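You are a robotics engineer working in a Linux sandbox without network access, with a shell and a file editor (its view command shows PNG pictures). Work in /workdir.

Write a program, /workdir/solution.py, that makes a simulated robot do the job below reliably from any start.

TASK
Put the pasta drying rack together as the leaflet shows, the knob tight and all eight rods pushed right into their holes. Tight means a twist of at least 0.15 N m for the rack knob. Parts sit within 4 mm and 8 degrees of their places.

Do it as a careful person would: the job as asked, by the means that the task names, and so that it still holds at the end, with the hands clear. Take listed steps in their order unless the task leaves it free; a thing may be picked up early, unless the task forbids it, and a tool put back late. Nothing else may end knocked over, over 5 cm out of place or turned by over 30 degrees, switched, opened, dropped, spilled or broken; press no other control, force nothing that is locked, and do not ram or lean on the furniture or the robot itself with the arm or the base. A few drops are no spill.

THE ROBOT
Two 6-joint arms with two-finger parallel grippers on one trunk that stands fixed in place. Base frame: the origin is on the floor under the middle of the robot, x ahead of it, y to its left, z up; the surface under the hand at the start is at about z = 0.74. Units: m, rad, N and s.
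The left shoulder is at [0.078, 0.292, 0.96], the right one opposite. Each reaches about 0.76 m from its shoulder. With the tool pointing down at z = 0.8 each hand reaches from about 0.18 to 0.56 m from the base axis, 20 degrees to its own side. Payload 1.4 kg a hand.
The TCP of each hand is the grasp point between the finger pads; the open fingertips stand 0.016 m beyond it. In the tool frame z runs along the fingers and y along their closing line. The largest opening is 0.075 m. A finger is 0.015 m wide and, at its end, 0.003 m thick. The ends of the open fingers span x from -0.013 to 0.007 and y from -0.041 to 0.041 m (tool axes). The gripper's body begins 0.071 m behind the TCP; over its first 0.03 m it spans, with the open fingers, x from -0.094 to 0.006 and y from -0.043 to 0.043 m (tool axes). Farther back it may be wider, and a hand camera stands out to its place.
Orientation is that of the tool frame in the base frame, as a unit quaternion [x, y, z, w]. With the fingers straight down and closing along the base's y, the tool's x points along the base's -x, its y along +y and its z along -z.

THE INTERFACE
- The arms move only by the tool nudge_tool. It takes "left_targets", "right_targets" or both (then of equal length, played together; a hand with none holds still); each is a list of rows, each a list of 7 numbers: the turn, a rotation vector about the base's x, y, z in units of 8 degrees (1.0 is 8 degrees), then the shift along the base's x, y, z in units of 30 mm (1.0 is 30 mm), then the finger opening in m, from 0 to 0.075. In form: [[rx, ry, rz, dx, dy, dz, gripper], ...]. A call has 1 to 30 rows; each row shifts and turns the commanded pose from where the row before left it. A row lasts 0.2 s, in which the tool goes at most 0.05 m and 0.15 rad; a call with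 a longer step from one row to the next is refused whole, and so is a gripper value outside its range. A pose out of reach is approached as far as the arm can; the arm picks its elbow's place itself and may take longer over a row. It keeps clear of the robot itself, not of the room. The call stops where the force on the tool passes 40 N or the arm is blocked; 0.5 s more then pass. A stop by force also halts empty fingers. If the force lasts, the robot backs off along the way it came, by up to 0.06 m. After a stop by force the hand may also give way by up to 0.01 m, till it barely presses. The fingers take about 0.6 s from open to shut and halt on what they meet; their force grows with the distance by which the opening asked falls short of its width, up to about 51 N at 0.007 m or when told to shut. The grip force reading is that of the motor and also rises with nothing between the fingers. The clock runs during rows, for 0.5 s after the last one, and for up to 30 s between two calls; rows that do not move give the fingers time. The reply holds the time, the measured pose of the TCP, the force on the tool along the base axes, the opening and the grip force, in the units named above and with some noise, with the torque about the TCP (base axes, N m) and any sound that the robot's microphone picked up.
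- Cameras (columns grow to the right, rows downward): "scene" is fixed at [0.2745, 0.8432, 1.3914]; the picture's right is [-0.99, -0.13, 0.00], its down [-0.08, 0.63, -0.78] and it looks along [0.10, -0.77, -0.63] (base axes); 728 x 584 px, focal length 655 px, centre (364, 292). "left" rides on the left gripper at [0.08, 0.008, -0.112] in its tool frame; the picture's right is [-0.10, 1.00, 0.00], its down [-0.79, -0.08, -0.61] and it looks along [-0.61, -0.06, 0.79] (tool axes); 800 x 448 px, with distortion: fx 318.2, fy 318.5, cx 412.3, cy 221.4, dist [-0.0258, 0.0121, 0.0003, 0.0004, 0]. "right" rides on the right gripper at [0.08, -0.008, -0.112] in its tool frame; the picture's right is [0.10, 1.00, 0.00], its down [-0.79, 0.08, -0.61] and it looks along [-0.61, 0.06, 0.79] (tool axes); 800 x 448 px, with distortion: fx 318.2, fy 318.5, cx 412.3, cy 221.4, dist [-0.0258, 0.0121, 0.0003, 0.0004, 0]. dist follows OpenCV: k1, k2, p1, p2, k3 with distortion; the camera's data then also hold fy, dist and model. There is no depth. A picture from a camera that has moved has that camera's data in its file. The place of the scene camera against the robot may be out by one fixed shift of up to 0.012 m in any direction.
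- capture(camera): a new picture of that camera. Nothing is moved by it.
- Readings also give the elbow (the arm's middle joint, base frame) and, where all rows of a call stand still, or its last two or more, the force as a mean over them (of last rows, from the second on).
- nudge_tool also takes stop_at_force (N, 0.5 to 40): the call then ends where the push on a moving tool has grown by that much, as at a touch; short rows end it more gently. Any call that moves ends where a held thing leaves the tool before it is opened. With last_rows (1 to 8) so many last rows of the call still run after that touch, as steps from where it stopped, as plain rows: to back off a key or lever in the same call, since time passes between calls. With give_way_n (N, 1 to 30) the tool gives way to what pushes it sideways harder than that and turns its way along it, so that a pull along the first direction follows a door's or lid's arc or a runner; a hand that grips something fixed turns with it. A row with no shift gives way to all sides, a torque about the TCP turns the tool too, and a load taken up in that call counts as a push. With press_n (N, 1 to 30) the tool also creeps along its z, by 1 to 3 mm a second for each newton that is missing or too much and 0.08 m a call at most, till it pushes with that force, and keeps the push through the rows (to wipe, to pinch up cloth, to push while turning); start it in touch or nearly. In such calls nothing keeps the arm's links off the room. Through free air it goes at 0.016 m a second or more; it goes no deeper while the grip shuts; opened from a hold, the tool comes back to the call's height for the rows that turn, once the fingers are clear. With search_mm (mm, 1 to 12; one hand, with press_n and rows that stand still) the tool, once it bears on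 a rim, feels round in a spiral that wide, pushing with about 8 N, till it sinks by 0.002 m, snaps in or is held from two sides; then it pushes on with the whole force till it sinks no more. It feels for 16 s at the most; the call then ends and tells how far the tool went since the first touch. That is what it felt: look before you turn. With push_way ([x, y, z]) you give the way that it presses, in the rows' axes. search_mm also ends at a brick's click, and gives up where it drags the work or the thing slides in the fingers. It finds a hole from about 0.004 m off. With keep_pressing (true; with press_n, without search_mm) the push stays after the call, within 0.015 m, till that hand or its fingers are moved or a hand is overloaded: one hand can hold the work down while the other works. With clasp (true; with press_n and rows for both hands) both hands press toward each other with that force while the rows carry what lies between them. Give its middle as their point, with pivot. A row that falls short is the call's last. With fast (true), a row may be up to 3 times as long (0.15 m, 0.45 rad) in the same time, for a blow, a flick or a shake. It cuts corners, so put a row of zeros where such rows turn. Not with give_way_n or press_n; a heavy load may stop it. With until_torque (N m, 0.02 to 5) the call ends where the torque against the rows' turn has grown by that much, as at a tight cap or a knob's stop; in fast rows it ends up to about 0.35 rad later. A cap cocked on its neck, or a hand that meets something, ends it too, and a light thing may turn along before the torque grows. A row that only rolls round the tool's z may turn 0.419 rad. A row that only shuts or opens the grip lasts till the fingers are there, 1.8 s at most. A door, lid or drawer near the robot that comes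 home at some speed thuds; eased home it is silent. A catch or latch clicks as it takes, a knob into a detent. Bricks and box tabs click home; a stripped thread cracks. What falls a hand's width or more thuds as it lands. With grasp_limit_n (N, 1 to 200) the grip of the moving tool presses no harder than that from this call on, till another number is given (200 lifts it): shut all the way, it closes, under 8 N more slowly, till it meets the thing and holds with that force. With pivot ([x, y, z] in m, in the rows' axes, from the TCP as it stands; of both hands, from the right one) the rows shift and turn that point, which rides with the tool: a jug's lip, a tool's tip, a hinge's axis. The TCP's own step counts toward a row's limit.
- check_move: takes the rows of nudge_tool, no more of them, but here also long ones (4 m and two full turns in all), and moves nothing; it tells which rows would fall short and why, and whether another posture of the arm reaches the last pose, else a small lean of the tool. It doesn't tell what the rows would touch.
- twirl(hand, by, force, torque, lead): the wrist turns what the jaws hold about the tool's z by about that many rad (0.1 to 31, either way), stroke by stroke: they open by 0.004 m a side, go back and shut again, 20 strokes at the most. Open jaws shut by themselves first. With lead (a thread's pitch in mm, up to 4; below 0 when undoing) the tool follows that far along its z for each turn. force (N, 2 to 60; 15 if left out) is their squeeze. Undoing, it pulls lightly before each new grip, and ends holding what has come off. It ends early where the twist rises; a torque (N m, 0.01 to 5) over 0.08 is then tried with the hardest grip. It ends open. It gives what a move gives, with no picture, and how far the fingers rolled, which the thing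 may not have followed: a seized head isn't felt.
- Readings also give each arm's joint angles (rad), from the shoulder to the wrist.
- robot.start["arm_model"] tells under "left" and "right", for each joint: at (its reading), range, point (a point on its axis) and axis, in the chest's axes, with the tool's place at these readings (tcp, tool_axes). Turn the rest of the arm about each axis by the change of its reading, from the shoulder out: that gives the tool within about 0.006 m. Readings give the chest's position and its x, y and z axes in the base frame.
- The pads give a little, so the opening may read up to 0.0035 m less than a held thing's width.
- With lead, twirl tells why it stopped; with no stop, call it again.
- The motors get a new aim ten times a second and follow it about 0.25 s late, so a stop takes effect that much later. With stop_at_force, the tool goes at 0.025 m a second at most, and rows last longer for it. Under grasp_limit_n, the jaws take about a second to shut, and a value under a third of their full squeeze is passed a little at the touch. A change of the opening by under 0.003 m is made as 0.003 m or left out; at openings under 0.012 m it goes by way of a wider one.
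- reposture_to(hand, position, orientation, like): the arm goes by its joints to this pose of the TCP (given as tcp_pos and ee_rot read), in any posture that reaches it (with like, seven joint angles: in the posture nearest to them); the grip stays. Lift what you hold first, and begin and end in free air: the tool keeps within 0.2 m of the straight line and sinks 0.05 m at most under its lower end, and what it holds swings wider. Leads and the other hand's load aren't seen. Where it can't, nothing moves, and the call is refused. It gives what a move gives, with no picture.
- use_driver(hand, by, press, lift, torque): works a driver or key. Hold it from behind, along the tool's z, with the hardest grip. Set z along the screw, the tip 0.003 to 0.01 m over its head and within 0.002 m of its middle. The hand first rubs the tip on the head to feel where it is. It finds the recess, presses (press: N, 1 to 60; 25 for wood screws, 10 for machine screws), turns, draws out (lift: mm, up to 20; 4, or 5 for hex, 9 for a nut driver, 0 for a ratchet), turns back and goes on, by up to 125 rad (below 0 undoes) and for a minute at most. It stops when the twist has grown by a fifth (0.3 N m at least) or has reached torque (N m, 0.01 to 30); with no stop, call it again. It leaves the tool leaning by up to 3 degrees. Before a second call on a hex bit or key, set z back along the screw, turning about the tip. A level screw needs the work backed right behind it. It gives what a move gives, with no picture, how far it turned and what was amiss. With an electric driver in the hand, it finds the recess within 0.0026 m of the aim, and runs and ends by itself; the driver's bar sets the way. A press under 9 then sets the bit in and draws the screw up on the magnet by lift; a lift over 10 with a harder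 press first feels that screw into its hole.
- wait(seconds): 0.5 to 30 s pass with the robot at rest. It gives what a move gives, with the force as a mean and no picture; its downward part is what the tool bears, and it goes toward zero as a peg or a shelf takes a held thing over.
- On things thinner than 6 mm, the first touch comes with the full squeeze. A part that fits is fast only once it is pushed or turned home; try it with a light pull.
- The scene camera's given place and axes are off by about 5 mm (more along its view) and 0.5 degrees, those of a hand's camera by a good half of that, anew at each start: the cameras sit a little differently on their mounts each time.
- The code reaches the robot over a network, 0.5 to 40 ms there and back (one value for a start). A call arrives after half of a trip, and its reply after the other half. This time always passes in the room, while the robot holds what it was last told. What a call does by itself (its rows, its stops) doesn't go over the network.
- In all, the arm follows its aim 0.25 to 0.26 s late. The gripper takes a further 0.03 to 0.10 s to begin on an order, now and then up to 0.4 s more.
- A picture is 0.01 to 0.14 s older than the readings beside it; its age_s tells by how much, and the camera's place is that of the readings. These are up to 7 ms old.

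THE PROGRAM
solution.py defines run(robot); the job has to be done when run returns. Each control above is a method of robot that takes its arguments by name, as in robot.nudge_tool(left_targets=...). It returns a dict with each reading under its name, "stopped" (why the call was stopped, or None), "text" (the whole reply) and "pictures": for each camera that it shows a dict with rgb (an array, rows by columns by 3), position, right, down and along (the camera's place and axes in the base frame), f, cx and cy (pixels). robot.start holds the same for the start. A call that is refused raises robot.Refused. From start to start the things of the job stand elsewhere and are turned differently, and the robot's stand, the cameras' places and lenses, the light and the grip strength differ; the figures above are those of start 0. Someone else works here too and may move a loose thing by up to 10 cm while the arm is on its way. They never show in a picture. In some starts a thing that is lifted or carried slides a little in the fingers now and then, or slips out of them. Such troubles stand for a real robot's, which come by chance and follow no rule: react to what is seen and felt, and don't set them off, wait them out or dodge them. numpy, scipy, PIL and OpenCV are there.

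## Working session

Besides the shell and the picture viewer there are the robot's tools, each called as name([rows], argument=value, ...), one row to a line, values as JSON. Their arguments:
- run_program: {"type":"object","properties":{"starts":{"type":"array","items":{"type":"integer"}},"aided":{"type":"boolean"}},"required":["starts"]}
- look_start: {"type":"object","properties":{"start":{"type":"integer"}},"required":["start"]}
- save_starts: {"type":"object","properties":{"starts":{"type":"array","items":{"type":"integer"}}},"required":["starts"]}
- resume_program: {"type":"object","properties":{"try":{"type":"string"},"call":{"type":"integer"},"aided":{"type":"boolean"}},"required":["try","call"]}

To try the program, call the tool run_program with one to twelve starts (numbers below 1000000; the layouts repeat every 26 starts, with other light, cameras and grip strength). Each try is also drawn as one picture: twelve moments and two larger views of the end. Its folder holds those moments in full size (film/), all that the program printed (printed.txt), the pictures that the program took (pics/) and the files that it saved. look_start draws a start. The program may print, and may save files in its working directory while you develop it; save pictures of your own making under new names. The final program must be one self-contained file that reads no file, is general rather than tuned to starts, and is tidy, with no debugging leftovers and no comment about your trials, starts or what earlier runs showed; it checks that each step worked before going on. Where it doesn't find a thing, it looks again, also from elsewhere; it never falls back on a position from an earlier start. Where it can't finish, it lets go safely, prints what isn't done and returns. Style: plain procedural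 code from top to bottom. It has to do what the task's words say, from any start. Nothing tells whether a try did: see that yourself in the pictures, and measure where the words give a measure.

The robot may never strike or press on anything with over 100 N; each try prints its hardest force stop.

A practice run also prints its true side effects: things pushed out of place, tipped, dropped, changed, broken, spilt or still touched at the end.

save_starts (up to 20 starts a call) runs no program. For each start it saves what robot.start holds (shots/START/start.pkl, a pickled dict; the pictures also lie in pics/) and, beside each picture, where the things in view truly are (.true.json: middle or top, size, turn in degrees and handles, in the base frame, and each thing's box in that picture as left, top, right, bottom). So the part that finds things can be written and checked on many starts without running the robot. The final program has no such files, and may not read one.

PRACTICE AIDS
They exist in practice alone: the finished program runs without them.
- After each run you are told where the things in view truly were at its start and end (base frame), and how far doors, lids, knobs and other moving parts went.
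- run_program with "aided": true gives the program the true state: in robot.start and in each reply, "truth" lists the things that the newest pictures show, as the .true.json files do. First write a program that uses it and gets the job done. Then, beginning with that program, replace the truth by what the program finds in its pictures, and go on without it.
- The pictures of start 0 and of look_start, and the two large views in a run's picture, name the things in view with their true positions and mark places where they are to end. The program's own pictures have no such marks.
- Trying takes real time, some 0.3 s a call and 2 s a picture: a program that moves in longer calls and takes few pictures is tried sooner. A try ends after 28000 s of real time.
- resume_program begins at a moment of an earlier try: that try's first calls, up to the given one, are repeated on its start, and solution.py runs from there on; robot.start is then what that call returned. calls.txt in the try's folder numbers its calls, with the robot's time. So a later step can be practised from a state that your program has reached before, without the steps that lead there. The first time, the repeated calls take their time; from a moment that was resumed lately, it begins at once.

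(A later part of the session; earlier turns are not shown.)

```bash
cd /workdir; cat src/handling.py
```

```text
# ---------------------------------------------------------------- choosing how to hold a part and where to put it

STACK = [LOWER, UPPER, POST, RED, SPACER, GREEN, KNOB]
WIDTH = {LOWER: 0.04, UPPER: 0.04, POST: 0.026, RED: 0.0586, GREEN: 0.0586, SPACER: 0.028, KNOB: 0.031, **dict.fromkeys(RODS, 0.01)}
SEAT = {UPPER: (LOWER, pose(R=rz(np.pi / 2))), POST: (UPPER, pose([0, 0, 0.014 - POST_SHOULDER])),
        RED: (POST, pose([0, 0, POST_COLLAR + 0.012])), SPACER: (POST, pose([0, 0, POST_COLLAR + 0.041])),
        GREEN: (POST, pose([0, 0, POST_COLLAR + 0.07], rz(np.pi / 4))), KNOB: (POST, pose([0, 0, POST_COLLAR + 0.098]))}
HOVER = {LOWER: 0.035, UPPER: 0.034, POST: 0.046, RED: 0.111, SPACER: 0.087, GREEN: 0.053, KNOB: 0.029}
LIFT = 0.035 * UP
FOOT_RADIUS, HOLE_DEPTH = 0.122, 0.019


@lru_cache(maxsize=None)
def symmetries(name):
    """The turns after which a part looks the same."""
    count = 2 if name in (LOWER, UPPER) else 36 if name in RODS + [KNOB] else 4
    turns = rz(2 * np.pi * np.arange(count) / count)
    return pose(R=np.vstack([turns, turns @ rx(np.pi)]) if name in RODS + [RED, SPACER, GREEN] else turns)


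def nearest_turn(name, T):
    """Of the poses in which a part looks as it does in T, the one nearest to how it lies."""
    poses, R = T @ symmetries(name), where(name)[:3, :3]
    T = poses[(poses[:, :3, :3] * R).sum((1, 2)).argmax()]
    return T @ pose(R=rz(yaw_of(T[:3, :3].T @ R))) if name in RODS + [KNOB] else T


def approach_opening(name):
    return min(OPEN, WIDTH[name] + 0.02)


@lru_cache(maxsize=None)
def grasps(name):
    """The tool's poses in a part's frame at which the part can be held, and their costs.

    A spot gives a point on the part as it lies, how far the TCP stays short of it, the tool's heading and a cost."""
    height, R = lying(name)[0][:2]
    if name in (LOWER, UPPER):
        spots = [(-0.042, 0, 0, 0, 0), (0.042, 0, 0, 0, 0), (-0.065, 0, 0, 0, 1), (-0.085, -0.002, 0.004, 0, 3)]
        leans, best = range(-14, 57, 7), 21
    elif name == POST:
        spots = [(x, 0, 0, heading, abs(x) * 12) for x in (-0.06, -0.03, -0.012, 0.005, 0.022) for heading in (0, np.pi)]
        leans, best = range(-30, 51, 5), -10
    elif name in RODS:
        spots = [(-0.023, 0, 0.008, 0, 0), (-0.023, 0, 0.011, 0, 0.4), (-0.023, 0.002, 0.013, 0, 1.5)]
        leans, best = range(0, 56, 5), 20
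    else:
        x, z = {SPACER: (-0.006, 0.006), KNOB: (0, 0.005)}.get(name, (-0.018, 0.003))
        spots = [(0, 0.003 * (name == KNOB), 0, 0, 0), (0.6 * x, 0.6 * z, 0.006, 0, 0.6), (x, z, 0.011, 0, 2)]
        leans, best = [*range(-50, -8, 14), *range(-8, 61, 4), *range(70, 150, 10)], 44
    found, balls = [], hand_balls(approach_opening(name))
    for (x, z, short, heading, cost), lean in product(spots, np.radians(leans)):
        G = backed(pose([x, 0, z], tool_axes(heading, lean)), short)
        tip = G[2, 3] - 0.016 * np.cos(lean) - 0.006 * abs(np.sin(lean))
        G = pose(R=R.T) @ shifted(G, max(0.0035 - height - tip, 0) * UP)
        if (box_distance(apply(G, balls[:, :3]), part_boxes(name, np.eye(4))) - balls[:, 3]).min() > 0.002:
            found.append((G, cost + min(((np.degrees(lean) - best) / (14 if name in RODS else 30)) ** 2, 5)))
    return tuple(np.array(column) for column in zip(*found))


def hold_costs(hand, opening, T, way, boxes, lenient=False):
    """The cost of holding something at each of the tool's poses: the hand comes or goes along its fingers, and moves with it along a way."""
    costs = np.full(T.shape[:-2], np.inf)
    usable = (T[..., 2, 2] < 0.4) & (solve_arm(hand, T)[1] > -0.25)
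    if usable.any():
        T = T[usable]
        Q, room = joints_for(hand, np.stack([T, backed(T, 0.025), backed(T, 0.055), shifted(T, way / 2), shifted(T, way)], 1))
        room, gap = room.min(1), np.full(len(T), -1.0)
        inside = room > (0.018 if lenient else 0.035)
        if inside.any():
            gap[inside] = gaps(hand, Q[inside], opening, boxes).min(1)
        strain = 0.006 / np.maximum(room, 0.03) ** 2 + 0.3 * (Q[:, 0, 4] - np.pi / 2) ** 2 + 1.5 * T[:, 2, 1] ** 2
        costs[usable] = np.where(gap > (-0.002 if lenient else 0.001), strain + 400 * np.maximum(0.003 - gap, 0), np.inf)
    return costs


def grasp_costs(hand, name, poses, way, boxes, among=slice(None)):
    """For each grasp, the least cost of holding a part at one of the poses, and that pose."""
    costs = hold_costs(hand, approach_opening(name), poses[:, None] @ grasps(name)[0][among], way, boxes)
    return costs.min(0), poses[costs.argmin(0)]


def pick_costs(hand, name, boxes):
    """For each grasp, the cost of taking a part from where it lies, and its pose for that. Setbacks make the choice vary."""
    costs, poses = grasp_costs(hand, name, where(name) @ symmetries(name), way_out(name), boxes)
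    return costs + grasps(name)[1] + WORLD["chance"].uniform(0, 0.7 * WORLD["failures"], len(costs)), poses


def can_take(name, boxes):
    return any(np.isfinite(pick_costs(hand, name, boxes)[0]).any() for hand in SIDE)


def loose():
    """The parts that lie about."""
    return [name for name in known() if not THINGS[name]["parent"] and name not in WORLD["rack"]]


def seat(name):
    """The pose in which a part belongs: on the part under it or, before that one is in place, over the site."""
    if name == LOWER:
        return WORLD["site"]
    under, T = SEAT[name]
    return (where(under) if under in WORLD["rack"] else seat(under)) @ T


def hole_pose(hole, depth):
    """The pose of a rod whose tip is so deep in a hole; a hole is a hub and the number of its side."""
    hub, side = hole
    return where(hub) @ pose(R=rz(side * np.pi / 2)) @ pose([HUB_HALF - depth + ROD_HALF, 0, 0], ry(-np.pi / 2))


def way_out(name):
    """The straight move that takes a part clear of what it lies on or sits in."""
    T = where(name)
    if name in SEAT and WORLD["rack"]:
        off = T[:3, 3] - seat(name)[:3, 3]
        if np.hypot(off[0], off[1]) < 0.015 and abs(T[2, 2]) > 0.9:
            return max(HOVER[name] - off[2], 0.005) * UP
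    if name in RODS and RED in WORLD["rack"] and T[2, 3] > TABLE + 0.12:
        off = (T[:3, 3] - where(RED)[:3, 3]) * [1, 1, 0]
        return np.clip(0.12 - np.linalg.norm(off), 0.005, 0.04) * unit(off)
    return LIFT


def spot_job(name, T):
    """A job names a part's goals, the way back from them, what stands about, and the hands that may do it."""
    return {"goals": T @ symmetries(name), "way": LIFT, "boxes": obstacles([name]), "hands": list(SIDE)}


def rod_job(name, hand, skip=()):
    """The job of taking a rod to the hand's next hole; the hand keeps to its side of the rack."""
    T = hole_pose(WORLD["pair"][hand], HOLE_DEPTH)
    middle = pose(where(RED)[:3, 3] + 0.2 * UP, T[:3, :3]), np.array([0.25, 0.12, 0.022])
    return {"goals": T @ symmetries(name)[:36], "way": -0.044 * T[:3, 2], "boxes": obstacles([name, *skip]) + [middle], "hands": [hand]}


def job_of(name, skip=()):
    """The job of taking a part to where it belongs, among the things as they will stand by then."""
    if name in RODS:
        hands = [hand for hand, rod in WORLD["chosen"].items() if rod == name]
        return rod_job(name, hands[0], skip) if hands else dict(spot_job(name, where(name)), hands=[])
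    before = [part for part in STACK[:STACK.index(name)] if part not in WORLD["rack"]]
    boxes = obstacles([name, *before, *skip]) + [box for part in before for box in part_boxes(part, seat(part))]
    return {"goals": seat(name) @ symmetries(name), "way": HOVER[name] * UP, "boxes": boxes, "hands": list(SIDE)}


def goal_costs(hand, name, job):
    return grasp_costs(hand, name, job["goals"], job["way"], job["boxes"])[0]


def tool_for(name, T):
    """The tool's pose at which the part that it holds lies at T."""
    return T @ inv(THINGS[name]["T"])


def held_cost(name, job):
    """The cost of taking a part to a goal as it is held, and that goal."""
    costs = hold_costs(carrier(name), approach_opening(name), tool_for(name, job["goals"]), job["way"], job["boxes"], True)
    return costs.min() if carrier(name) in job["hands"] else np.inf, job["goals"][costs.argmin()]


def plan_transfer(name, job):
    """The best way to take a part from where it lies to a goal: the cost, the hand, the grasp and the part's pose for it."""
    plans = []
    for hand in job["hands"]:
        costs, poses = pick_costs(hand, name, job["boxes"])
        costs = costs + goal_costs(hand, name, job)
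        plans.append((costs.min(), hand, grasps(name)[0][costs.argmin()], poses[costs.argmin()]))
    return min(plans, key=lambda plan: plan[0])


def foot_boxes(count=2):
    """The foot at its site, as a cross or, with more bars, as the circle in which it turns."""
    return [box for k in range(count) for box in part_boxes(LOWER, WORLD["site"] @ pose(R=rz(k * np.pi / count)))]


def clearance(name, poses, boxes):
    """How far a part at each of the poses would be from the boxes."""
    balls = SHAPES[name]["balls"]
    return (box_distance(balls[:, :3] @ poses[..., :3, :3].swapaxes(-1, -2) + poses[..., None, :3, 3], boxes) - balls[:, 3]).min(-1)


def free_places(name, keep_off):
    """Poses in which a part could be put down clear of everything and of the rack's site, each with a cost, the best first."""
    edge, low, high = WORLD["table"]
    ways = lying(name)[name in RODS:] if name in RODS or abs(where(name)[2, 2]) < 0.8 else lying(name)[:1]
    chance, places = WORLD["chance"], []
    for number, (height, R, length, _, period) in enumerate(ways):
        spots = chance.uniform([max(edge + 0.03, 0.24), low, TABLE + height], [0.68, high, TABLE + height], (5000, 3))
        yaws = chance.uniform(0, period, len(spots))
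        poses = pose(spots, rz(yaws) @ R)
        gap = clearance(name, poses, obstacles([name]) + foot_boxes(12 if name in RODS else 2) + keep_off)
        reach = length * np.abs(rz(yaws)[:, :2, 0])
        beyond = np.maximum(edge + reach[:, 0] - spots[:, 0], np.maximum(low - spots[:, 1], spots[:, 1] - high) + reach[:, 1])
        costs = 2 * np.linalg.norm(spots - where(name)[:3, 3], axis=1) + 40 * np.maximum(0.04 - gap, 0) + 30 * np.maximum(beyond + 0.02, 0)
        places += [(costs[i] + 0.5 * number, poses[i]) for i in np.flatnonzero((gap > 0.014) & (beyond < 0.025))]
    return sorted(places, key=lambda place: place[0])


def plan_detour(name, job, keep_off=()):
    """The cost and the pose of a place on the table to which a part can be taken, and from which it can best be taken on to a goal."""
    def leg(T, ends, boxes):
        least = np.inf
        for hand, costs in ends.items():
            among = [i for i in np.argsort(costs)[:16] if np.isfinite(costs[i])]
            if among:
                least = min(least, (grasp_costs(hand, name, T @ symmetries(name), LIFT, boxes, among)[0] + costs[among]).min())
        return least

    boxes = obstacles([name])
    firsts = {hand: pick_costs(hand, name, boxes)[0] for hand in SIDE if not carrier(name)}
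    lasts = {hand: np.minimum(goal_costs(hand, name, job), 15) + grasps(name)[1] for hand in job["hands"]}
    floor = min([costs.min() for costs in firsts.values()], default=0.0)
    best, places = (np.inf, None), free_places(name, list(keep_off))
    for cost, T in places[:60] + places[60::max(1, len(places) // 300)]:
        if cost + floor < best[0] - 0.7:
            cost += min(leg(T, lasts, job["boxes"]), 20)
            if cost + floor < best[0]:
                cost += leg(T, firsts, boxes) if firsts else held_cost(name, spot_job(name, T))[0]
                best = min(best, (cost, T), key=lambda option: option[0])
    return best


def plan_drawing(name):
    """How a part that lies too far off to be taken can be drawn in: the cost, the hand, the tool's pose in the part's frame,
    the way, and whether the fingertips pinch it or press on its top."""
    T, boxes, plans = where(name), obstacles([name]), []
    top = max(TABLE + way[0] for way in lying(name) if TABLE + way[0] < T[2, 3] + 0.002) * 2 - TABLE
    for hand, pinch in product(SIDE, (False, True) if name in (SPACER, KNOB) else (False,)):
        ahead = bearing(hand, T[:3, 3])
        rolls = (0, 15, -15, 30, -30) if pinch else (0, 45, -45, 80, -80, 105, -105)
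        heading, lean, roll = np.radians(list(product((0, 20, -20, 40, -40), range(30, 71, 4), rolls))).T
        near = T[:3, :3].T @ -rz(ahead)[:, 0]
        offset = [np.copysign(0.06, near[0]), 0, 0] if name in (LOWER, UPPER) else 0.017 * near * (name in (RED, GREEN))
        point = np.append(apply(T, offset)[:2], top - 0.011 if pinch else top + 0.004)
        tools = backed(pose(point, tool_axes(ahead + heading, lean, roll)), 0.011 if pinch else 0.015)
        for angle, length in product(np.radians((0, 25, -25, 50, -50)), (0.1, 0.07, 0.04)):
            way = -length * rz(ahead + angle)[:, 0]
            costs = hold_costs(hand, approach_opening(name) if pinch else 0.0, tools, way, boxes)
            room = clearance(name, np.array([shifted(T, f * way) for f in (0.5, 1)]), boxes).min()
            cost = costs.min() + 200 * max(0.012 - room, 0) + 25 * (0.1 - length * np.cos(angle)) + 8 * (name in (SPACER, KNOB) and not pinch)
            plans.append((cost if room > 0 else np.inf, hand, inv(T) @ tools[costs.argmin()], way, pinch))
    return min(plans, key=lambda plan: plan[0])


def in_the_way(name):
    """The nearest loose part without which a part could be taken, or drawn in, and brought to its goal."""
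    for other in sorted(set(loose()) - {name}, key=lambda other: clearance(other, where(other), part_boxes(name, where(name))))[:5]:
        job, thing = job_of(name, [other]), THINGS.pop(other)
        free = (any(np.isfinite(goal_costs(hand, name, job)).any() for hand in SIDE)
                and (can_take(name, obstacles([name])) or np.isfinite(plan_drawing(name)[0])))
        THINGS[other] = thing
        if free and can_take(other, obstacles([other])):
            return other
    raise Setback("no hand can get at the %s" % name)


# ---------------------------------------------------------------- taking, carrying and putting down

def confirm(hand, name):
    """Measures a part from close by."""
    loosen(name, [0.002, 0.002, 0, 0, 0, 0.02])
    if look(hand, [name])[0] < AGREES:
        if name in loose():
            forget(name)
        raise Setback("the %s is not where it was" % name)


def reach_for(hand, name, G, opening):
    """Brings the tool along its fingers to the pose G in a part's frame, after a look at the part."""
    ARMS[hand]["opening"] = opening
    travel(hand, backed(where(name) @ G, 0.055))
    confirm(hand, name)
    T = where(name) @ G
    go_straight(hand, backed(T, 0.02))
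    go_straight(hand, T, 0.25)
    settle({hand: (T, np.zeros(3), allowing(0.0015, 0.0015, 0.02))})


def take_hold(hand, name, G):
    reach_for(hand, name, G, approach_opening(name))
    grip(hand, 0.0)
    if abs(ARMS[hand]["width"] - WIDTH[name] + 0.001) > 0.004:
        raise Setback("the fingers have missed the %s" % name)


def take_over(hand, name):
    """From now on a part moves with the hand, whose fingers have squared it."""
    hand_over(name, hand)
    loosen(name, [0.001, 0.002, 0.001, 0.02, 0.02, 0.03], tool_pose(hand))


def pick(name, job):
    """Takes a part in the way that suits a job best, and lifts it clear."""
    _, hand, G, T = plan_transfer(name, job)
    stand_back(OTHER[hand])
    relabel(name, T)
    way = way_out(name)
    take_hold(hand, name, G)
    take_over(hand, name)
    go_straight(hand, shifted(tool_pose(hand), way), 0.4, way[2] == LIFT[2])
    check_hold(name)


def slipped_out(name):
    return ARMS[carrier(name)]["width"] < 0.5 * WIDTH[name]


def check_hold(name, others=()):
    """Measures how a part lies in the fingers, along with other things; returns how well those agree with the picture."""
    hand = carrier(name)
    if slipped_out(name):
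        forget(name)
        raise Setback("the %s has slipped out of the fingers" % name)
    loosen(name, [0.001, 0.0002, 0.001, 0.003, 0.01, 0.003], tool_pose(hand))
    pic = picture(hand)
    scores = compare(pic, [name, *others])
    if scores[0] < 0.75 and search_in_hand(pic, name, scores[0]):
        scores = compare(pic, [name, *others])
    return scores[1:]


def search_in_hand(pic, name, score):
    """Looks for a part that may have slid or turned between the fingers; tells whether a better pose was found."""
    tool, grasp = tool_pose(pic["camera"]), THINGS[name]["T"]
    tries = [try_place(pic, name, tool @ pose([x, 0, z], ry(angle)) @ grasp, [0.004, 0.004, 0.004, 0.08, 0.08, 0.08])
             for x, z, angle in [(0, 0, a) for a in (0, 0.2, -0.2, 0.4, -0.4)] + [(0.008, 0, 0), (-0.008, 0, 0), (0, 0.008, 0)]]
    best, T = max(tries, key=lambda found: found[0])
    if best > score + 0.08:
        put(name, inv(tool) @ T, [0.002, 0.002, 0.002, 0.03, 0.03, 0.03], pic["camera"])
    return best > score + 0.08


def carry(name, job, others=()):
    """Takes a held part to the start of the way to its goal and checks the hold; returns the goal."""
    goal = held_cost(name, job)[1]
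    travel(carrier(name), tool_for(name, shifted(goal, job["way"])))
    check_hold(name, others)
    if np.isinf(held_cost(name, dict(job, goals=goal[None]))[0]):
        raise Setback("the %s has slid too far in the fingers" % name)
    return goal


def let_go(name, parent=None):
    hand = carrier(name)
    grip(hand, approach_opening(name))
    hand_over(name, parent)
    back_off([hand], 0.055)


def set_down(name, T):
    """Puts a held part down on the table."""
    hand = carrier(name)
    stand_back(OTHER[hand])
    goal = carry(name, spot_job(name, T))
    go_straight(hand, tool_for(name, shifted(goal, 0.008 * UP)), 0.4)
    go_straight(hand, tool_for(name, shifted(goal, -0.001 * UP)), 0.2, False)
    let_go(name)
    enter(name, goal)
    confirm(hand, name)


def move_aside(name, keep_off=()):
    """Puts a part where it is out of the way and well placed for its turn."""
    T = plan_detour(name, job_of(name), keep_off)[1]
    if T is None:
        raise Setback("there is no place to put the %s down" % name)
    move_to(name, T)


def move_to(name, T):
    if not carrier(name):
        pick(name, spot_job(name, T))
    if np.isfinite(held_cost(name, spot_job(name, T))[0]):
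        set_down(name, T)


def draw_in(name, hand, G, way, pinch):
    """Draws a part along the table with the fingertips."""
    stand_back(OTHER[hand])
    reach_for(hand, name, G if pinch else pose(0.004 * where(name)[2, :3]) @ G, approach_opening(name) if pinch else 0.0)
    T, push = where(name) @ G, {hand: np.array([0, 0, 0 if pinch else -3.0, 0, 0, 0])}
    if pinch:
        grip(hand, 0.0)
    else:
        follow({hand: reached(hand, [shifted(T, -0.001 * UP)] * 4)}, False, push)
    forget(name)
    follow({hand: straight_rows(hand, shifted(T, way), 0.2)}, False, push)
    if pinch:
        grip(hand, approach_opening(name))
    else:
        follow({hand: reached(hand, [shifted(T, way + 0.015 * UP)] * 4)}, False)
    back_off([hand], 0.07)
    search_missing(picture(hand), True)


def make_way(name):
    """Draws in a part that cannot be taken where it lies, or moves another one that hinders it."""
    cost, *drawing = (np.inf,) if can_take(name, obstacles([name])) or name in RODS + [POST] else plan_drawing(name)
    if np.isfinite(cost):
        draw_in(name, *drawing)
    else:
        move_aside(in_the_way(name), part_boxes(name, where(name), 0.06) + part_boxes(name, job_of(name)["goals"][0], 0.05))


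def fetch(name):
    """Does one step towards having a part in a hand that can take it to its goal."""
    job = job_of(name)
    if carrier(name):
        return move_aside(name)
    direct = plan_transfer(name, job)[0]
    cost, T = plan_detour(name, job) if direct > 5 else (np.inf, None)
    if min(direct, cost) > 40 or not any(np.isfinite(goal_costs(hand, name, job)).any() for hand in job["hands"]):
        make_way(name)
    elif cost + 2 < direct:
        move_to(name, T)
    else:
        pick(name, job)


def ready(name):
    """Whether a part is in a hand that can take it to its goal."""
    return bool(carrier(name)) and np.isfinite(held_cost(name, job_of(name))[0])
```

```bash
cd /workdir; sed -n 1,300p src/task.py
```

```text
# ---------------------------------------------------------------- the foot, the post and what goes on it

STOPS = {UPPER: (0.018, 0.008, 0.0), POST: (0.032, 0.02, 0.01, 0.002), RED: (0.087, 0.076, 0.06, 0.052, 0.037, 0.018, 0.001),
         SPACER: (0.063, 0.052, 0.036, 0.028, 0.013, 0.001), GREEN: (0.029, 0.018, 0.009, 0.001), KNOB: (0.015, 0.006)}
UNDERSIDE = {UPPER: 0.014, POST: POST_END, RED: 0.012, SPACER: 0.017, GREEN: 0.012, KNOB: 0.016}
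KNOB_STARTED = 0.0085


def blockers():
    """The loose parts that lie where the foot has to go."""
    lower_bar = part_boxes(LOWER, WORLD["site"])
    return [name for name in loose() if name != LOWER and clearance(name, where(name), lower_bar if name == UPPER else foot_boxes()) < 0.012]


def choose_site():
    """Picks the rack's place: within easy reach of both arms, with room to turn, and with few parts to clear away."""
    options, lower_bar = [], where(LOWER)[:3, 3]
    for x, y, yaw in product(np.arange(0.36, 0.56, 0.01), np.arange(-0.12, 0.121, 0.01), (np.pi / 4, -np.pi / 4)):
        WORLD["site"] = pose([x, y, TABLE + 0.014], rz(yaw))
        room = min(box_distance(WORLD["site"][:3, 3], fixture_boxes(), 0.2) - 0.02, x - WORLD["table"][0] + 0.005) - FOOT_RADIUS
        cost = ((x - 0.41) / 0.05) ** 2 + (y / 0.045) ** 2 + 250 * max(-room, 0) + np.linalg.norm(lower_bar - WORLD["site"][:3, 3])
        options.append((cost + 0.7 * len(blockers()), WORLD["site"]))
    WORLD["site"] = min(options, key=lambda option: option[0])[1]


def out_of_reach_later():
    """The parts that can be got at now, but not once the rack stands."""
    names = [name for name in STACK[1:] if name in loose() and not can_take(name, job_of(name)["boxes"])]
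    return [name for name in names if can_take(name, obstacles([name])) or name != POST and np.isfinite(plan_drawing(name)[0])]


def shake_rack(shift, tilt):
    """Adds doubt about the rack after a touch: its foot may have slid, and its post may lean in its loose seat."""
    loosen(LOWER, [shift, shift, 0, 0, 0, 8 * shift])
    if POST in WORLD["rack"]:
        loosen(POST, [0.0002, 0.0002, 0, tilt, tilt, 0.004], pose(apply(where(POST), [0, 0, -0.12])))


def off_seat(name):
    """How a part lies against its seat: sideways, in height and in angle."""
    step = step_between(nearest_turn(name, seat(name)), where(name))
    return np.hypot(step[0], step[1]), step[2], np.linalg.norm(step[3:])


def seated(name):
    aside, height, angle = off_seat(name)
    return aside < 0.003 and abs(height) < (KNOB_STARTED if name == KNOB else 0.0025) and angle < (0.25 if name == KNOB else 0.11)


def join_rack(name):
    """From now on a part counts as being in its seat, with the little play that it has there."""
    if name != LOWER:
        under, T = SEAT[name][0], nearest_turn(name, seat(name))
        lift = np.clip(off_seat(name)[1], 0, KNOB_STARTED) if name == KNOB else 0
        put(name, inv(where(under)) @ shifted(T, lift * UP), [0.0002, 0.0002, 0.001 if name == KNOB else 0.0002, 0.002, 0.002, 0.025], under)
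    WORLD["rack"].append(name)


def lay_lower_bar():
    set_down(LOWER, WORLD["site"])
    if np.linalg.norm((where(LOWER) - WORLD["site"])[:2, 3]) > 0.015:
        raise Setback("the %s has not come to lie at its site" % LOWER)
    join_rack(LOWER)


def fit_on(name):
    """Lowers a held part onto the rack, guided by both hands' cameras, and lets it go in its seat."""
    hand, under = carrier(name), SEAT[name][0]
    guides = [under, LOWER] if name == POST else [under]

    def aim(height):
        return tool_for(name, shifted(nearest_turn(name, seat(name)), height * UP))

    def look_twice():
        if max(*look(OTHER[hand], [name, *guides])[1:], *check_hold(name, guides)) < AGREES:
            raise Setback("the %s is not where it was" % under)

    def lower(height, force=0.0):
        follow({hand: straight_rows(hand, aim(height), 0.12)}, False, {hand: np.array([0, 0, -force, 0, 0, 0])})
        return off_seat(name)[1]

    def line_up(height):
        tip = apply(THINGS[name]["T"], -UNDERSIDE[name] * np.sign(where(name)[2, 2]) * UP)
        go_straight(hand, aim(height), 0.2)
        for _ in range(2):
            settle({hand: (aim(height), tip, allowing(0.0005, 0.0015, 0.012))})
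            look_twice()
            if fine_step(hand, aim(height), tip, allowing(0.001, 0.003, 0.03))[0] < 1:
                break

    stand_back(OTHER[hand])
    shake_rack(0.002, 0.003)
    carry(name, job_of(name), guides)
    point = seat(name)[:3, 3] + (STOPS[name][0] - UNDERSIDE[name]) * UP
    watch(OTHER[hand], [name, under], point, reached(hand, [aim(0.0)]))
    look_twice()
    line_up(STOPS[name][0])
    for stop in STOPS[name][1:]:
        for attempt in range(4):
            height = lower(stop, 1.5 * (name == KNOB))
            if height < stop + 0.0022 or name == POST and height < 0.021:
                break
            if attempt == 3:
                raise Setback("the %s does not go on" % name)
            shake_rack(0.001, 0.008)
            look_twice()
            lower(off_seat(name)[1] + 0.005)
            shake_rack(0.001, 0.008)
            look_twice()
        if height > stop + 0.0022:
            break
    let_go(name)
    shake_rack(0.002, 0.004)
    T = nearest_turn(name, seat(name))
    put(name, inv(where(under)) @ shifted(T, STOPS[name][-1] * UP), [0.001, 0.001, 0.004, 0.02, 0.02, 0.03], under)
    seen = max(look(camera, [name, *guides])[0] for camera in (OTHER[hand], hand))
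    if seen < AGREES or not seated(name):
        forget(name)
        raise Setback("the %s does not sit in its place" % name)
    join_rack(name)


# ---------------------------------------------------------------- the knob

KNOB_OPENING, TWIST = 0.046, 0.33


def knob_arc(hand):
    """The cost, the lean and the headings of the widest clockwise stroke that a hand can make on the knob."""
    centre, options = where(KNOB)[:3, 3], []
    for half, lean in product((52, 44, 36, 28), (48, 56, 40)):
        headings = bearing(hand, centre) + np.radians(np.linspace(half, -half, 15))
        cost = hold_costs(hand, KNOB_OPENING, knob_poses(np.radians(lean), headings), 0 * UP, obstacles([KNOB])).max()
        options.append((cost + (52 - half) / 6 + abs(lean - 48) / 16, np.radians(lean), headings))
    return min(options, key=lambda option: option[0])


def knob_poses(lean, headings):
    return pose(where(KNOB)[:3, 3] + 0.002 * UP, tool_axes(headings, lean))


def turning_hand():
    """The hand that can turn the knob best, with the lean and the headings of its stroke."""
    arcs = {hand: knob_arc(hand) for hand in SIDE}
    hand = min(SIDE, key=lambda hand: arcs[hand][0])
    if np.isinf(arcs[hand][0]):
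        raise Setback("no hand can turn the %s" % KNOB)
    return hand, *arcs[hand][1:]


def hold_foot(hand, coming):
    """Takes the foot by the end of a bar, clear of the other arm's coming joint angles."""
    options = []
    for name, S, lean in product((LOWER, UPPER), symmetries(LOWER), (28, 35, 45, 52)):
        G = S @ pose([-0.08, 0, 0.004], tool_axes(0, np.radians(lean)))
        cost = hold_costs(hand, 0.06, (where(name) @ G)[None], 0 * UP, obstacles([name]))[0]
        if np.isfinite(cost):
            apart = arm_gaps(hand, *arm_balls(hand, reached(hand, [where(name) @ G]), 0.06), coming)[0]
            options.append((cost + 100 * max(0.06 - apart, 0) + abs(lean - 45) / 20, name, G))
    if not options:
        raise Setback("the %s hand cannot hold the foot" % hand)
    take_hold(hand, *min(options, key=lambda option: option[0])[1:])


def check_knob(hand):
    """How high the knob stands over its seat."""
    shake_rack(0.001, 0.004)
    loosen(KNOB, [0.0002, 0.0002, 0.002, 0.003, 0.003, 0])
    if look(hand, [KNOB, GREEN, POST, SPACER])[0] < AGREES:
        forget(KNOB)
        raise Setback("the %s is not on the post" % KNOB)
    return off_seat(KNOB)[1]


def tighten():
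    """Screws the knob down stroke by stroke, while the other hand holds the foot."""
    hand, lean, headings = turning_hand()
    stand_back(hand)
    hold_foot(OTHER[hand], reached(hand, knob_poses(lean, headings)))
    shake_rack(0.002, 0.003)
    reach_for(hand, KNOB, inv(where(KNOB)) @ knob_poses(lean, headings[0]), KNOB_OPENING)
    for stroke in range(45):
        grip(hand, 0.0)
        if abs(ARMS[hand]["width"] - WIDTH[KNOB] + 0.001) > 0.004:
            raise Setback("the fingers have missed the %s" % KNOB)
        reply = follow({hand: rows_through(hand, knob_poses(lean, headings[1:]), 0.8)}, False, until_torque=TWIST)
        stopped, twist = reply["stopped"], reply[hand + "_moment"][2]
        ARMS[hand]["opening"] = KNOB_OPENING
        T = tool_pose(hand)
        back = headings[wrap(headings - np.arctan2(T[1, 2], T[0, 2])) > -0.02][::-1]
        follow({hand: rows_through(hand, knob_poses(lean, back if len(back) else headings[:1]), 1.0)}, fingers_first=True)
        if stopped or stroke % 5 == 4:
            height = check_knob(hand)
            if twist > 0.8 * TWIST and height < 0.002:
                break
    else:
        raise Setback("the %s does not come tight" % KNOB)
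    WORLD["tight"] = True
    grip(OTHER[hand], 0.06)
    back_off(SIDE)
    shake_rack(0.003, 0.003)
    look(OTHER[hand], [LOWER, UPPER, POST])


def turn_rack(angle):
    """Turns the whole rack clockwise by its knob, which only makes that tighter."""
    hand, lean, headings = turning_hand()
    stand_back(OTHER[hand])
    sweep = min(angle + 0.08, headings[0] - headings[-1])
    headings = headings.mean() + np.linspace(sweep / 2, -sweep / 2, 15)
    take_hold(hand, KNOB, inv(where(KNOB)) @ knob_poses(lean, headings[0]))
    poses = knob_poses(lean, headings[1:])
    THINGS[LOWER]["T"] = swung(where(LOWER), where(KNOB)[:3, 3], 0.08 - sweep)
    shake_rack(0.005, 0.003)
    follow({hand: rows_through(hand, poses, 0.5)}, False)
    grip(hand, approach_opening(KNOB))
    back_off([hand])
    if min(look(hand, [GREEN, KNOB, POST, RED, SPACER])[:2]) < AGREES:
        raise Setback("the rack has not turned as it should")


# ---------------------------------------------------------------- the rods

def opposite(hole):
    return hole[0], (hole[1] + 2) % 4


def turn_needed(hole):
    """The clockwise angle that would bring a hole, or the one opposite, to face left."""
    out = -hole_pose(hole, 0)[:3, 2]
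    return (np.arctan2(out[1], out[0]) - np.pi / 2 + 0.22) % np.pi - 0.22


def open_holes():
    """The holes still to be filled or pushed home, of the red hub first."""
    holes = [[(hub, side) for side in range(4) if (hub, side) not in WORLD["home"]] for hub in (RED, GREEN)]
    return holes[0] or holes[1]


def tip_in(rod, hole):
    """Where a rod's tip lies in a hole: across it, both ways, and in depth."""
    T = where(rod)
    mouth = hole_pose(hole, 0) @ pose([0, 0, ROD_HALF])
    return apply(inv(mouth), T[:3, 3] + ROD_HALF * np.sign(T[:3, 2] @ mouth[:3, 2]) * T[:3, 2])


def choose_rod(hand):
    """The rod that a hand can best take to its hole; one that lies in the way of the foot goes first."""
    options = []
    for rod in [rod for rod in loose() if rod in RODS and rod not in WORLD["chosen"].values()]:
        cost = min(plan_transfer(rod, rod_job(rod, hand))[0], 20) - 10 * SIDE[hand] * np.clip(where(rod)[1, 3] - where(RED)[1, 3], -0.1, 0.1)
        options.append((cost - 30 * (clearance(rod, where(rod), foot_boxes(12)) < 0.005 and can_take(rod, obstacles([rod]))), rod))
    if not options:
        raise Setback("no rod is left for the %s hand" % hand)
    return min(options)[1]


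def retake_rod(hand, hole):
    """Takes hold of a rod that sits in its hole."""
    rod = WORLD["holes"][hole]
    relabel(rod, where(rod) @ pose(R=rx(np.pi * (where(rod)[:3, 2] @ hole_pose(hole, 0)[:3, 2] < 0))))
    job = rod_job(rod, hand)
    costs, poses = grasp_costs(hand, rod, where(rod) @ symmetries(rod)[:36], job["way"] / 2, job["boxes"])
    best = np.argmin(costs + grasps(rod)[1])
    relabel(rod, poses[best])
    take_hold(hand, rod, grasps(rod)[0][best])
    take_over(hand, rod)
    del WORLD["holes"][hole]
    return rod


def push_pair():
    """Pushes two rods into opposite holes at once, so that each holds the rack against the other."""
    pair = WORLD["pair"]

    def aim(hand, depth):
        return tool_for(rods[hand], nearest_turn(rods[hand], hole_pose(pair[hand], depth)))

    def depth_of(hand):
        return tip_in(rods[hand], pair[hand])[2]

    def look_at_tips(hands):
        if max(max(check_hold(rods[hand], [pair[hand][0], POST])) for hand in hands) < AGREES:
            raise Setback("the rack is not where it was")

    def push(force):
        paths = {hand: reached(hand, [aim(hand, depth_of(hand) + 0.001)] * 3) for hand in SIDE}
        follow(paths, False, {hand: np.append(force * hole_pose(pair[hand], 0)[:3, 2], np.zeros(3)) for hand in SIDE})

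    rods = {hand: carried(hand)[0] for hand in SIDE if carried(hand)}
    outside = list(rods)
    shake_rack(0.002, 0.003)
    for hand in outside:
        carry(rods[hand], rod_job(rods[hand], hand), [pair[hand][0], POST])
    rods.update({hand: retake_rod(hand, pair[hand]) for hand in SIDE if hand not in outside})
    for attempt in range(5):
        if outside:
            follow({hand: straight_rows(hand, aim(hand, -0.005), 0.2) for hand in outside}, not attempt)
```

```bash
cd /workdir; sed -n 301,530p src/task.py; cat src/dev.py
```

```text
            shake_rack(0.001 * attempt, 0.002 + 0.003 * attempt)
            for _ in range(2):
                look_at_tips(outside)
                settle({hand: (aim(hand, -0.004), apply(THINGS[rods[hand]]["T"], ROD_HALF * UP),
                               allowing(0.0005, 0.0015, 0.02, hole_pose(pair[hand], 0)[:3, 2])) for hand in outside})
            for depth in (0.004, 0.01):
                follow({hand: straight_rows(hand, aim(hand, depth), 0.1) for hand in outside}, False)
        for force in (2, 4, 6, 8):
            push(force)
        home = depth_of("left") + depth_of("right") > 2 * HOLE_DEPTH - 0.005
        push(2)
        if home:
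            break
        shake_rack(0.005, 0.015)
        look_at_tips(SIDE)
        outside = [hand for hand in SIDE if depth_of(hand) < 0.008]
        follow({hand: [true_joints(hand)] * 2 for hand in SIDE}, False)
    else:
        raise Setback("a rod does not go into the %s" % pair["left"][0])
    for hand, rod in rods.items():
        if slipped_out(rod):
            raise Setback("a rod has slipped out of the fingers")
    for hand, rod in rods.items():
        ARMS[hand]["opening"] = approach_opening(rod)
        sit_in(rod, pair[hand], HOLE_DEPTH)
    WORLD["chosen"] = {}
    play({hand: [ARMS[hand]["aim"]] for hand in SIDE})
    back_off(SIDE)
    shake_rack(0.004, 0.006)
    for hand, rod in rods.items():
        check_rods(hand, [rod])


def sit_in(rod, hole, depth):
    """From now on a rod counts as sitting in a hole, where it droops a little."""
    mouth = hole_pose(hole, 0) @ pose([0, 0, ROD_HALF + depth / 2])
    put(rod, inv(where(hole[0])) @ displaced(mouth, np.append(np.zeros(3), 0.055 * np.cross(mouth[:3, 2], UP))) @ pose([0, 0, depth / 2 - ROD_HALF]),
        np.zeros(6), hole[0])
    loosen(rod, [0.0003, 0.0003, 0.003, 0.025, 0.025, 0], mouth)
    WORLD["holes"][hole] = rod


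def check_rods(camera, rods):
    """Measures rods in their holes, and notes which of them are right home."""
    holes = {rod: hole for hole, rod in WORLD["holes"].items()}
    for rod, score in zip(rods, look(camera, [*rods, RED, GREEN, POST])):
        if score < AGREES:
            forget(rod)
            raise Setback("a rod is not in its hole")
        WORLD["home"] = WORLD["home"] - {holes[rod]} | ({holes[rod]} if tip_in(rod, holes[rod])[2] > HOLE_DEPTH - 0.002 else set())


def work_on_rods():
    """Does one step towards filling the next two holes: turns the rack, fetches a rod, or pushes the pair home."""
    hole = min(open_holes(), key=turn_needed)
    held = [name for hand in SIDE for name in carried(hand)]
    if turn_needed(hole) > (0.45 if held else 0.2):
        WORLD["chosen"] = {}
        return move_aside(held[0]) if held else turn_rack(turn_needed(hole))
    hole = hole if hole_pose(hole, 0)[1, 2] < 0 else opposite(hole)
    WORLD["pair"] = {"left": hole, "right": opposite(hole)}
    for hand in SIDE:
        if WORLD["pair"][hand] in WORLD["holes"]:
            WORLD["chosen"].pop(hand, None)
        elif WORLD["chosen"].get(hand) not in loose() + held:
            WORLD["chosen"][hand] = choose_rod(hand)
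    for name in held:
        if name not in WORLD["chosen"].values() or not ready(name):
            return move_aside(name)
    waiting = [rod for rod in WORLD["chosen"].values() if rod not in held]
    return fetch(waiting[0]) if waiting else push_pair()


def inspect():
    """Looks the finished rack over from both sides."""
    for hand in SIDE:
        stand_back(OTHER[hand])
        rods = [rod for rod in RODS if SIDE[hand] * (where(rod)[1, 3] - where(RED)[1, 3] + 0.1 * (where(rod)[0, 3] - where(RED)[0, 3])) > 0]
        for rod in rods:
            loosen(rod, [0, 0, 0.002, 0, 0, 0], where(rod))
        watch(hand, rods, where(SPACER)[:3, 3] + [0, 0.05 * SIDE[hand], 0])
        check_rods(hand, rods)
    WORLD["inspected"] = not open_holes()


# ---------------------------------------------------------------- the whole job

MOST_STEPS, MOST_SETBACKS, MOST_IN_A_ROW = 220, 40, 9


def search_on_rack(pic):
    """Looks whether the part that is due, or a rod, has come to rest on the rack itself."""
    due = [name for name in STACK if name not in WORLD["rack"]]
    if due and due[0] in missing() and due[0] != LOWER:
        name = due[0]
        tries = [try_place(pic, name, shifted(seat(name), height * UP), [0.002, 0.002, 0.004, 0.05, 0.05, 0.1])
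                 for height in np.arange(0, STOPS[name][0], 0.007)]
        score, T = max(tries, key=lambda found: found[0])
        if score > 0.72:
            put(name, T, [0.002, 0.002, 0.003, 0.03, 0.03, 0.05])
            measure(pic, [name] + WORLD["rack"])
    for hole in WORLD["pair"].values() if not due else ():
        rods = [name for name in missing() if name in RODS]
        if rods and hole not in WORLD["holes"]:
            tries = [try_place(pic, rods[0], hole_pose(hole, depth), [0.003, 0.004, 0.004, 0.06, 0.06, 0.06]) for depth in (0.01, 0.018)]
            if max(score for score, _ in tries) > 0.75:
                sit_in(rods[0], hole, 0.015)
                measure(pic, [rods[0], hole[0]])


def take_stock(pic):
    """Measures everything in a picture, and looks for the parts that are missing or that it does not show where they were."""
    scores = measure(pic, [name for name in known() if not carrier(name)])
    doubtful = {name: THINGS.pop(name) for name in loose() if scores.get(name, 1) < 0.45}
    if WORLD["rack"]:
        search_on_rack(pic)
    search_missing(pic, True)
    THINGS.update({name: thing for name, thing in doubtful.items() if name not in THINGS})


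def find_missing():
    """Looks for lost parts from ever other places."""
    for index, hand in product(range(len(OVERVIEWS)), SIDE):
        T = overview_pose(hand, index)
        if missing() and gaps(hand, reached(hand, T), OPEN, obstacles(carried(hand)), load_balls(hand)) > 0.02:
            stand_back(OTHER[hand])
            travel(hand, T)
            take_stock(picture(hand))
            if missing():
                take_stock(picture("scene"))
    if missing():
        raise Setback("not found: %s" % ", ".join(missing()))


def get_clear():
    """After a setback, frees each hand from what it touches; a part that it still holds stays in it."""
    for hand in SIDE:
        for name in carried(hand):
            if slipped_out(name):
                forget(name)
        near = gaps(hand, true_joints(hand), ARMS[hand]["width"], obstacles(carried(hand)), load_balls(hand)) < 0.012
        if near and carried(hand):
            go_straight(hand, shifted(tool_pose(hand), way_out(carried(hand)[0])), 0.2, False)
        elif near:
            grip(hand, min(OPEN, ARMS[hand]["width"] + 0.02))
            back_off([hand])
    if WORLD["rack"]:
        shake_rack(0.008, 0.004)
    for hand in SIDE:
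        take_stock(picture(hand))


def next_step():
    """Does the next thing that the job needs."""
    take_stock(picture("scene"))
    find_missing()
    due = [name for name in STACK if name not in WORLD["rack"]]
    held = [name for hand in SIDE for name in carried(hand)]
    if due:
        name = due[0]
        first = (blockers() or out_of_reach_later()) if name in (LOWER, UPPER) and not held else []
        if held and held[0] != name:
            move_aside(held[0])
        elif name != LOWER and not held and seated(name):
            join_rack(name)
        elif first:
            move_aside(first[0]) if can_take(first[0], obstacles(first[:1])) else make_way(first[0])
        elif ready(name):
            lay_lower_bar() if name == LOWER else fit_on(name)
        else:
            fetch(name)
    elif not WORLD["tight"]:
        tighten()
    elif open_holes():
        work_on_rods()
    else:
        inspect()


def give_up():
    """Puts down what the hands hold and says what is not done."""
    for hand in SIDE:
        try:
            get_clear()
            for name in carried(hand):
                move_aside(name)
        except (Setback, WORLD["robot"].Refused) as trouble:
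            print("While putting things down:", trouble)
    left = ["the %s is not in place" % name for name in STACK if name not in WORLD["rack"]]
    left += ["the knob is not tight"] * (not WORLD["tight"]) + ["%d rods are not home" % (8 - len(WORLD["home"]))] * (len(WORLD["home"]) < 8)
    print("Not done:", "; ".join(left) or "the last look over the rack")


def run(robot):
    begin(robot)
    work(robot)


def work(robot):
    setbacks, shaken = 0, False
    for _ in range(MOST_STEPS):
        done = len(WORLD["rack"]) + len(WORLD["home"]) + WORLD["tight"]
        try:
            if WORLD["site"] is None:
                survey()
                choose_site()
            if shaken:
                get_clear()
            next_step()
            shaken = False
        except (Setback, robot.Refused) as trouble:
            print("Setback:", trouble)
            setbacks, shaken, WORLD["failures"] = setbacks + 1, True, WORLD["failures"] + 1
        if len(WORLD["rack"]) + len(WORLD["home"]) + WORLD["tight"] > done:
            WORLD["failures"] = 0
        if WORLD["inspected"] or setbacks > MOST_SETBACKS or WORLD["failures"] > MOST_IN_A_ROW:
            break
    if WORLD["inspected"]:
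        print("The rack is together, its knob tight and its eight rods home.")
    else:
        give_up()
    for hand in SIDE:
        try:
            stand_back(hand)
        except (Setback, robot.Refused) as trouble:
            print("While standing back:", trouble)


# ================================================================ development only
import pickle, time, os, sys, json, traceback
np.set_printoptions(precision=2, suppress=True, linewidth=200)
DEV = {"calls": 0, "t": 0.0, "pics": 0, "log": None, "t0": time.time()}
SHORT = {LOWER: "LO", UPPER: "UP", POST: "PO", RED: "RE", SPACER: "SP", GREEN: "GR", KNOB: "KN", **{r: "r%d" % (i + 1) for i, r in enumerate(RODS)}}


def log(*a):
    if DEV["log"] is None:
        DEV["log"] = open("log.txt", "w")
    DEV["log"].write("[%d %.0fs|%.0f] " % (DEV["calls"], DEV["t"], time.time() - DEV["t0"]) + " ".join(map(str, a)) + "\n"); DEV["log"].flush()


_print = print
def print(*a):
    log("PRINT", *a); _print("[%d]" % DEV["calls"], *a)
    if sys.exc_info()[0]: log("AT", " < ".join(f.name for f in traceback.extract_tb(sys.exc_info()[2])[::-1] if f.name != "g"))


def show(T):
    return "%s %s" % ((T[:3, 3] * 1e3).round(1), np.degrees(turn_vector(T)).round(1))


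class Counted:
    def __init__(self, robot):
        self.robot, self.start, self.Refused = robot, robot.start, robot.Refused

    def __getattr__(self, name):
        def call(**kw):
            reply = getattr(self.robot, name)(**kw)
            DEV["calls"] += 1
            DEV["t"] = reply.get("t", DEV["t"])
            DEV["reply"] = reply
            if "truth" in reply:
                DEV["truth"] = reply["truth"]
                if name == "capture":
                    open("truth.jsonl", "a").write(json.dumps([DEV["calls"], reply["truth"]]) + "\n")
            if reply.get("stopped"):
                log("STOPPED", name, reply["stopped"])
            extra = [l for l in reply["text"].split("\n") if not l.startswith(("t:", "left_", "right_", "chest", "left joints", "right joints"))]
            if extra and name != "capture":
                log("TEXT", name, " | ".join(extra)[:400])
            return reply
        return call


def overlay(pic, names, tag):
    im = cv2.resize(pic["rgb"], None, fx=1.5, fy=1.5, interpolation=cv2.INTER_CUBIC)
    for S in view_of(pic, names).values():
        for u, v in S["uv"]:
            cv2.circle(im, (int(round((u * 1.5 + .25) * 4)), int(round((v * 1.5 + .25) * 4))), 4, (0, 255, 255), -1, cv2.LINE_AA, 2)
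    os.makedirs("ov", exist_ok=True)
    cv2.imwrite("ov/%03d_%s%s.jpg" % (DEV["calls"], pic["camera"], tag), im[..., ::-1], [cv2.IMWRITE_JPEG_QUALITY, 85])


def checkpoint(tag=""):
    os.makedirs("ck", exist_ok=True)
    start = {"pictures": {c: {k: (v if k != "rgb" else np.zeros(v.shape[:2] + (0,))) for k, v in p.items()} for c, p in WORLD["robot"].start["pictures"].items()}}
    pickle.dump((ARMS, THINGS, {k: v for k, v in WORLD.items() if k != "robot"}, start), open("ck/%03d%s.pkl" % (DEV["calls"], tag), "wb"))


def resume(robot, path):
    arms, things, world, start = pickle.load(open(path, "rb"))
    begin(robot) if "left" in robot.start.get("pictures", {}) else None
    ARMS.update(arms); THINGS.clear(); THINGS.update(things); WORLD.update(world)
    WORLD["robot"] = robot
    robot.start = start
    DEV["calls"] = int(os.path.basename(path).split("_")[0].split(".")[0])


def held_note():
    out = []
    for hand in SIDE:
        for n in carried(hand):
            if n in SEAT and SEAT[n][0] in WORLD["rack"] and off_seat(n)[0] < 0.02:
                s = step_between(nearest_turn(n, seat(n)), where(n))
                out.append("%s %s %s" % (SHORT[n], (1e3 * s[:3]).round(1), np.degrees(s[3:]).round(1)))
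            if n in RODS and hand in WORLD["pair"] and np.linalg.norm(tip_in(n, WORLD["pair"][hand])) < 0.04:
                out.append("%s %s" % (SHORT[n], (1e3 * tip_in(n, WORLD["pair"][hand])).round(1)))
    return " ".join(out)


_measure = measure
def measure(pic, names, need=0.62):
    if not os.path.exists("ck/%03d_m.pkl" % DEV["calls"]): checkpoint("_m")
    before = {n: inv(camera_state(pic)[0]) @ where(n) for n in names}
    scores = _measure(pic, names, need)
    C = inv(camera_state(pic)[0])
    log("  see", pic["camera"], " ".join("%s %.2f/%.1f" % (SHORT[n], s, 1e3 * np.linalg.norm((C @ where(n) - before[n])[:3, 3])) for n, s in scores.items()), "|", held_note())
    overlay(pic, known(), "")
    return scores


_follow = follow
def follow(paths, free=True, pushes=None, fingers_first=False, **options):
    reply = _follow(paths, free, pushes, fingers_first, **options)
    if not free or held_note():
        log("  move", *["%s miss %s F%s M%.2f w%.1f" % (h, (1e3 * (tool_pose(h) - stand_pose(h) @ forward(h, Q[-1]))[:3, 3]).round(1), reply[h + "_wrist_force"], reply[h + "_moment"][2], 1e3 * ARMS[h]["width"]) for h, Q in paths.items()], "|", held_note())
    return reply


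def brief(a):
    if isinstance(a, str): return SHORT.get(a, a)
    if isinstance(a, np.ndarray) and a.shape == (4, 4): return show(a)
    if isinstance(a, (float, bool, tuple)) or isinstance(a, np.ndarray) and a.size <= 6: return str(a)
    return ""


def logged(name, after=None):
    f = globals()[name]
    def g(*a, **k):
        if not after: log(name.upper(), *map(brief, a))
        r = f(*a, **k)
        if after: log(" ", name, after(r, *a))
        return r
    globals()[name] = g


for _n in "survey pick take_hold set_down move_aside draw_in make_way fit_on tighten turn_rack push_pair retake_rod inspect get_clear join_rack forget give_up".split(): logged(_n)
logged("choose_site", lambda r: show(WORLD["site"]) + str(WORLD["table"]) + "".join("\n    %s trim %s off %s" % (h, 1e3 * ARMS[h]["errors"][TRIM], 1e3 * ARMS[h]["errors"][OFFSET]) for h in SIDE))
logged("check_knob", lambda r, h: round(r * 1e3, 1))
logged("search_in_hand", lambda r, p, n, s: (r, show(THINGS[n]["T"])))
logged("check_rods", lambda r, c, rods: [(SHORT[rod], (1e3 * tip_in(rod, hole)).round(1).tolist()) for hole, rod in WORLD["holes"].items() if rod in rods])
logged("seated", lambda r, n: (SHORT[n], r, np.round(np.multiply(off_seat(n), [1e3, 1e3, 57]), 1).tolist()))
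logged("enter", lambda r, n, T: SHORT[n] + " " + show(T))
logged("grip", lambda r, h, o: "%s %.1f" % (h, 1e3 * ARMS[h]["width"]))

_next_step = next_step
def next_step():
    checkpoint(); log("STEP")
    _next_step()


def run(robot):
    robot = Counted(robot)
    try:
        if RESUME: resume(robot, RESUME)
        else: begin(robot)
        work(robot)
        log("END"); checkpoint()
        if "truth" in DEV: picture("scene")
    except Exception:
        log(traceback.format_exc()); raise
```

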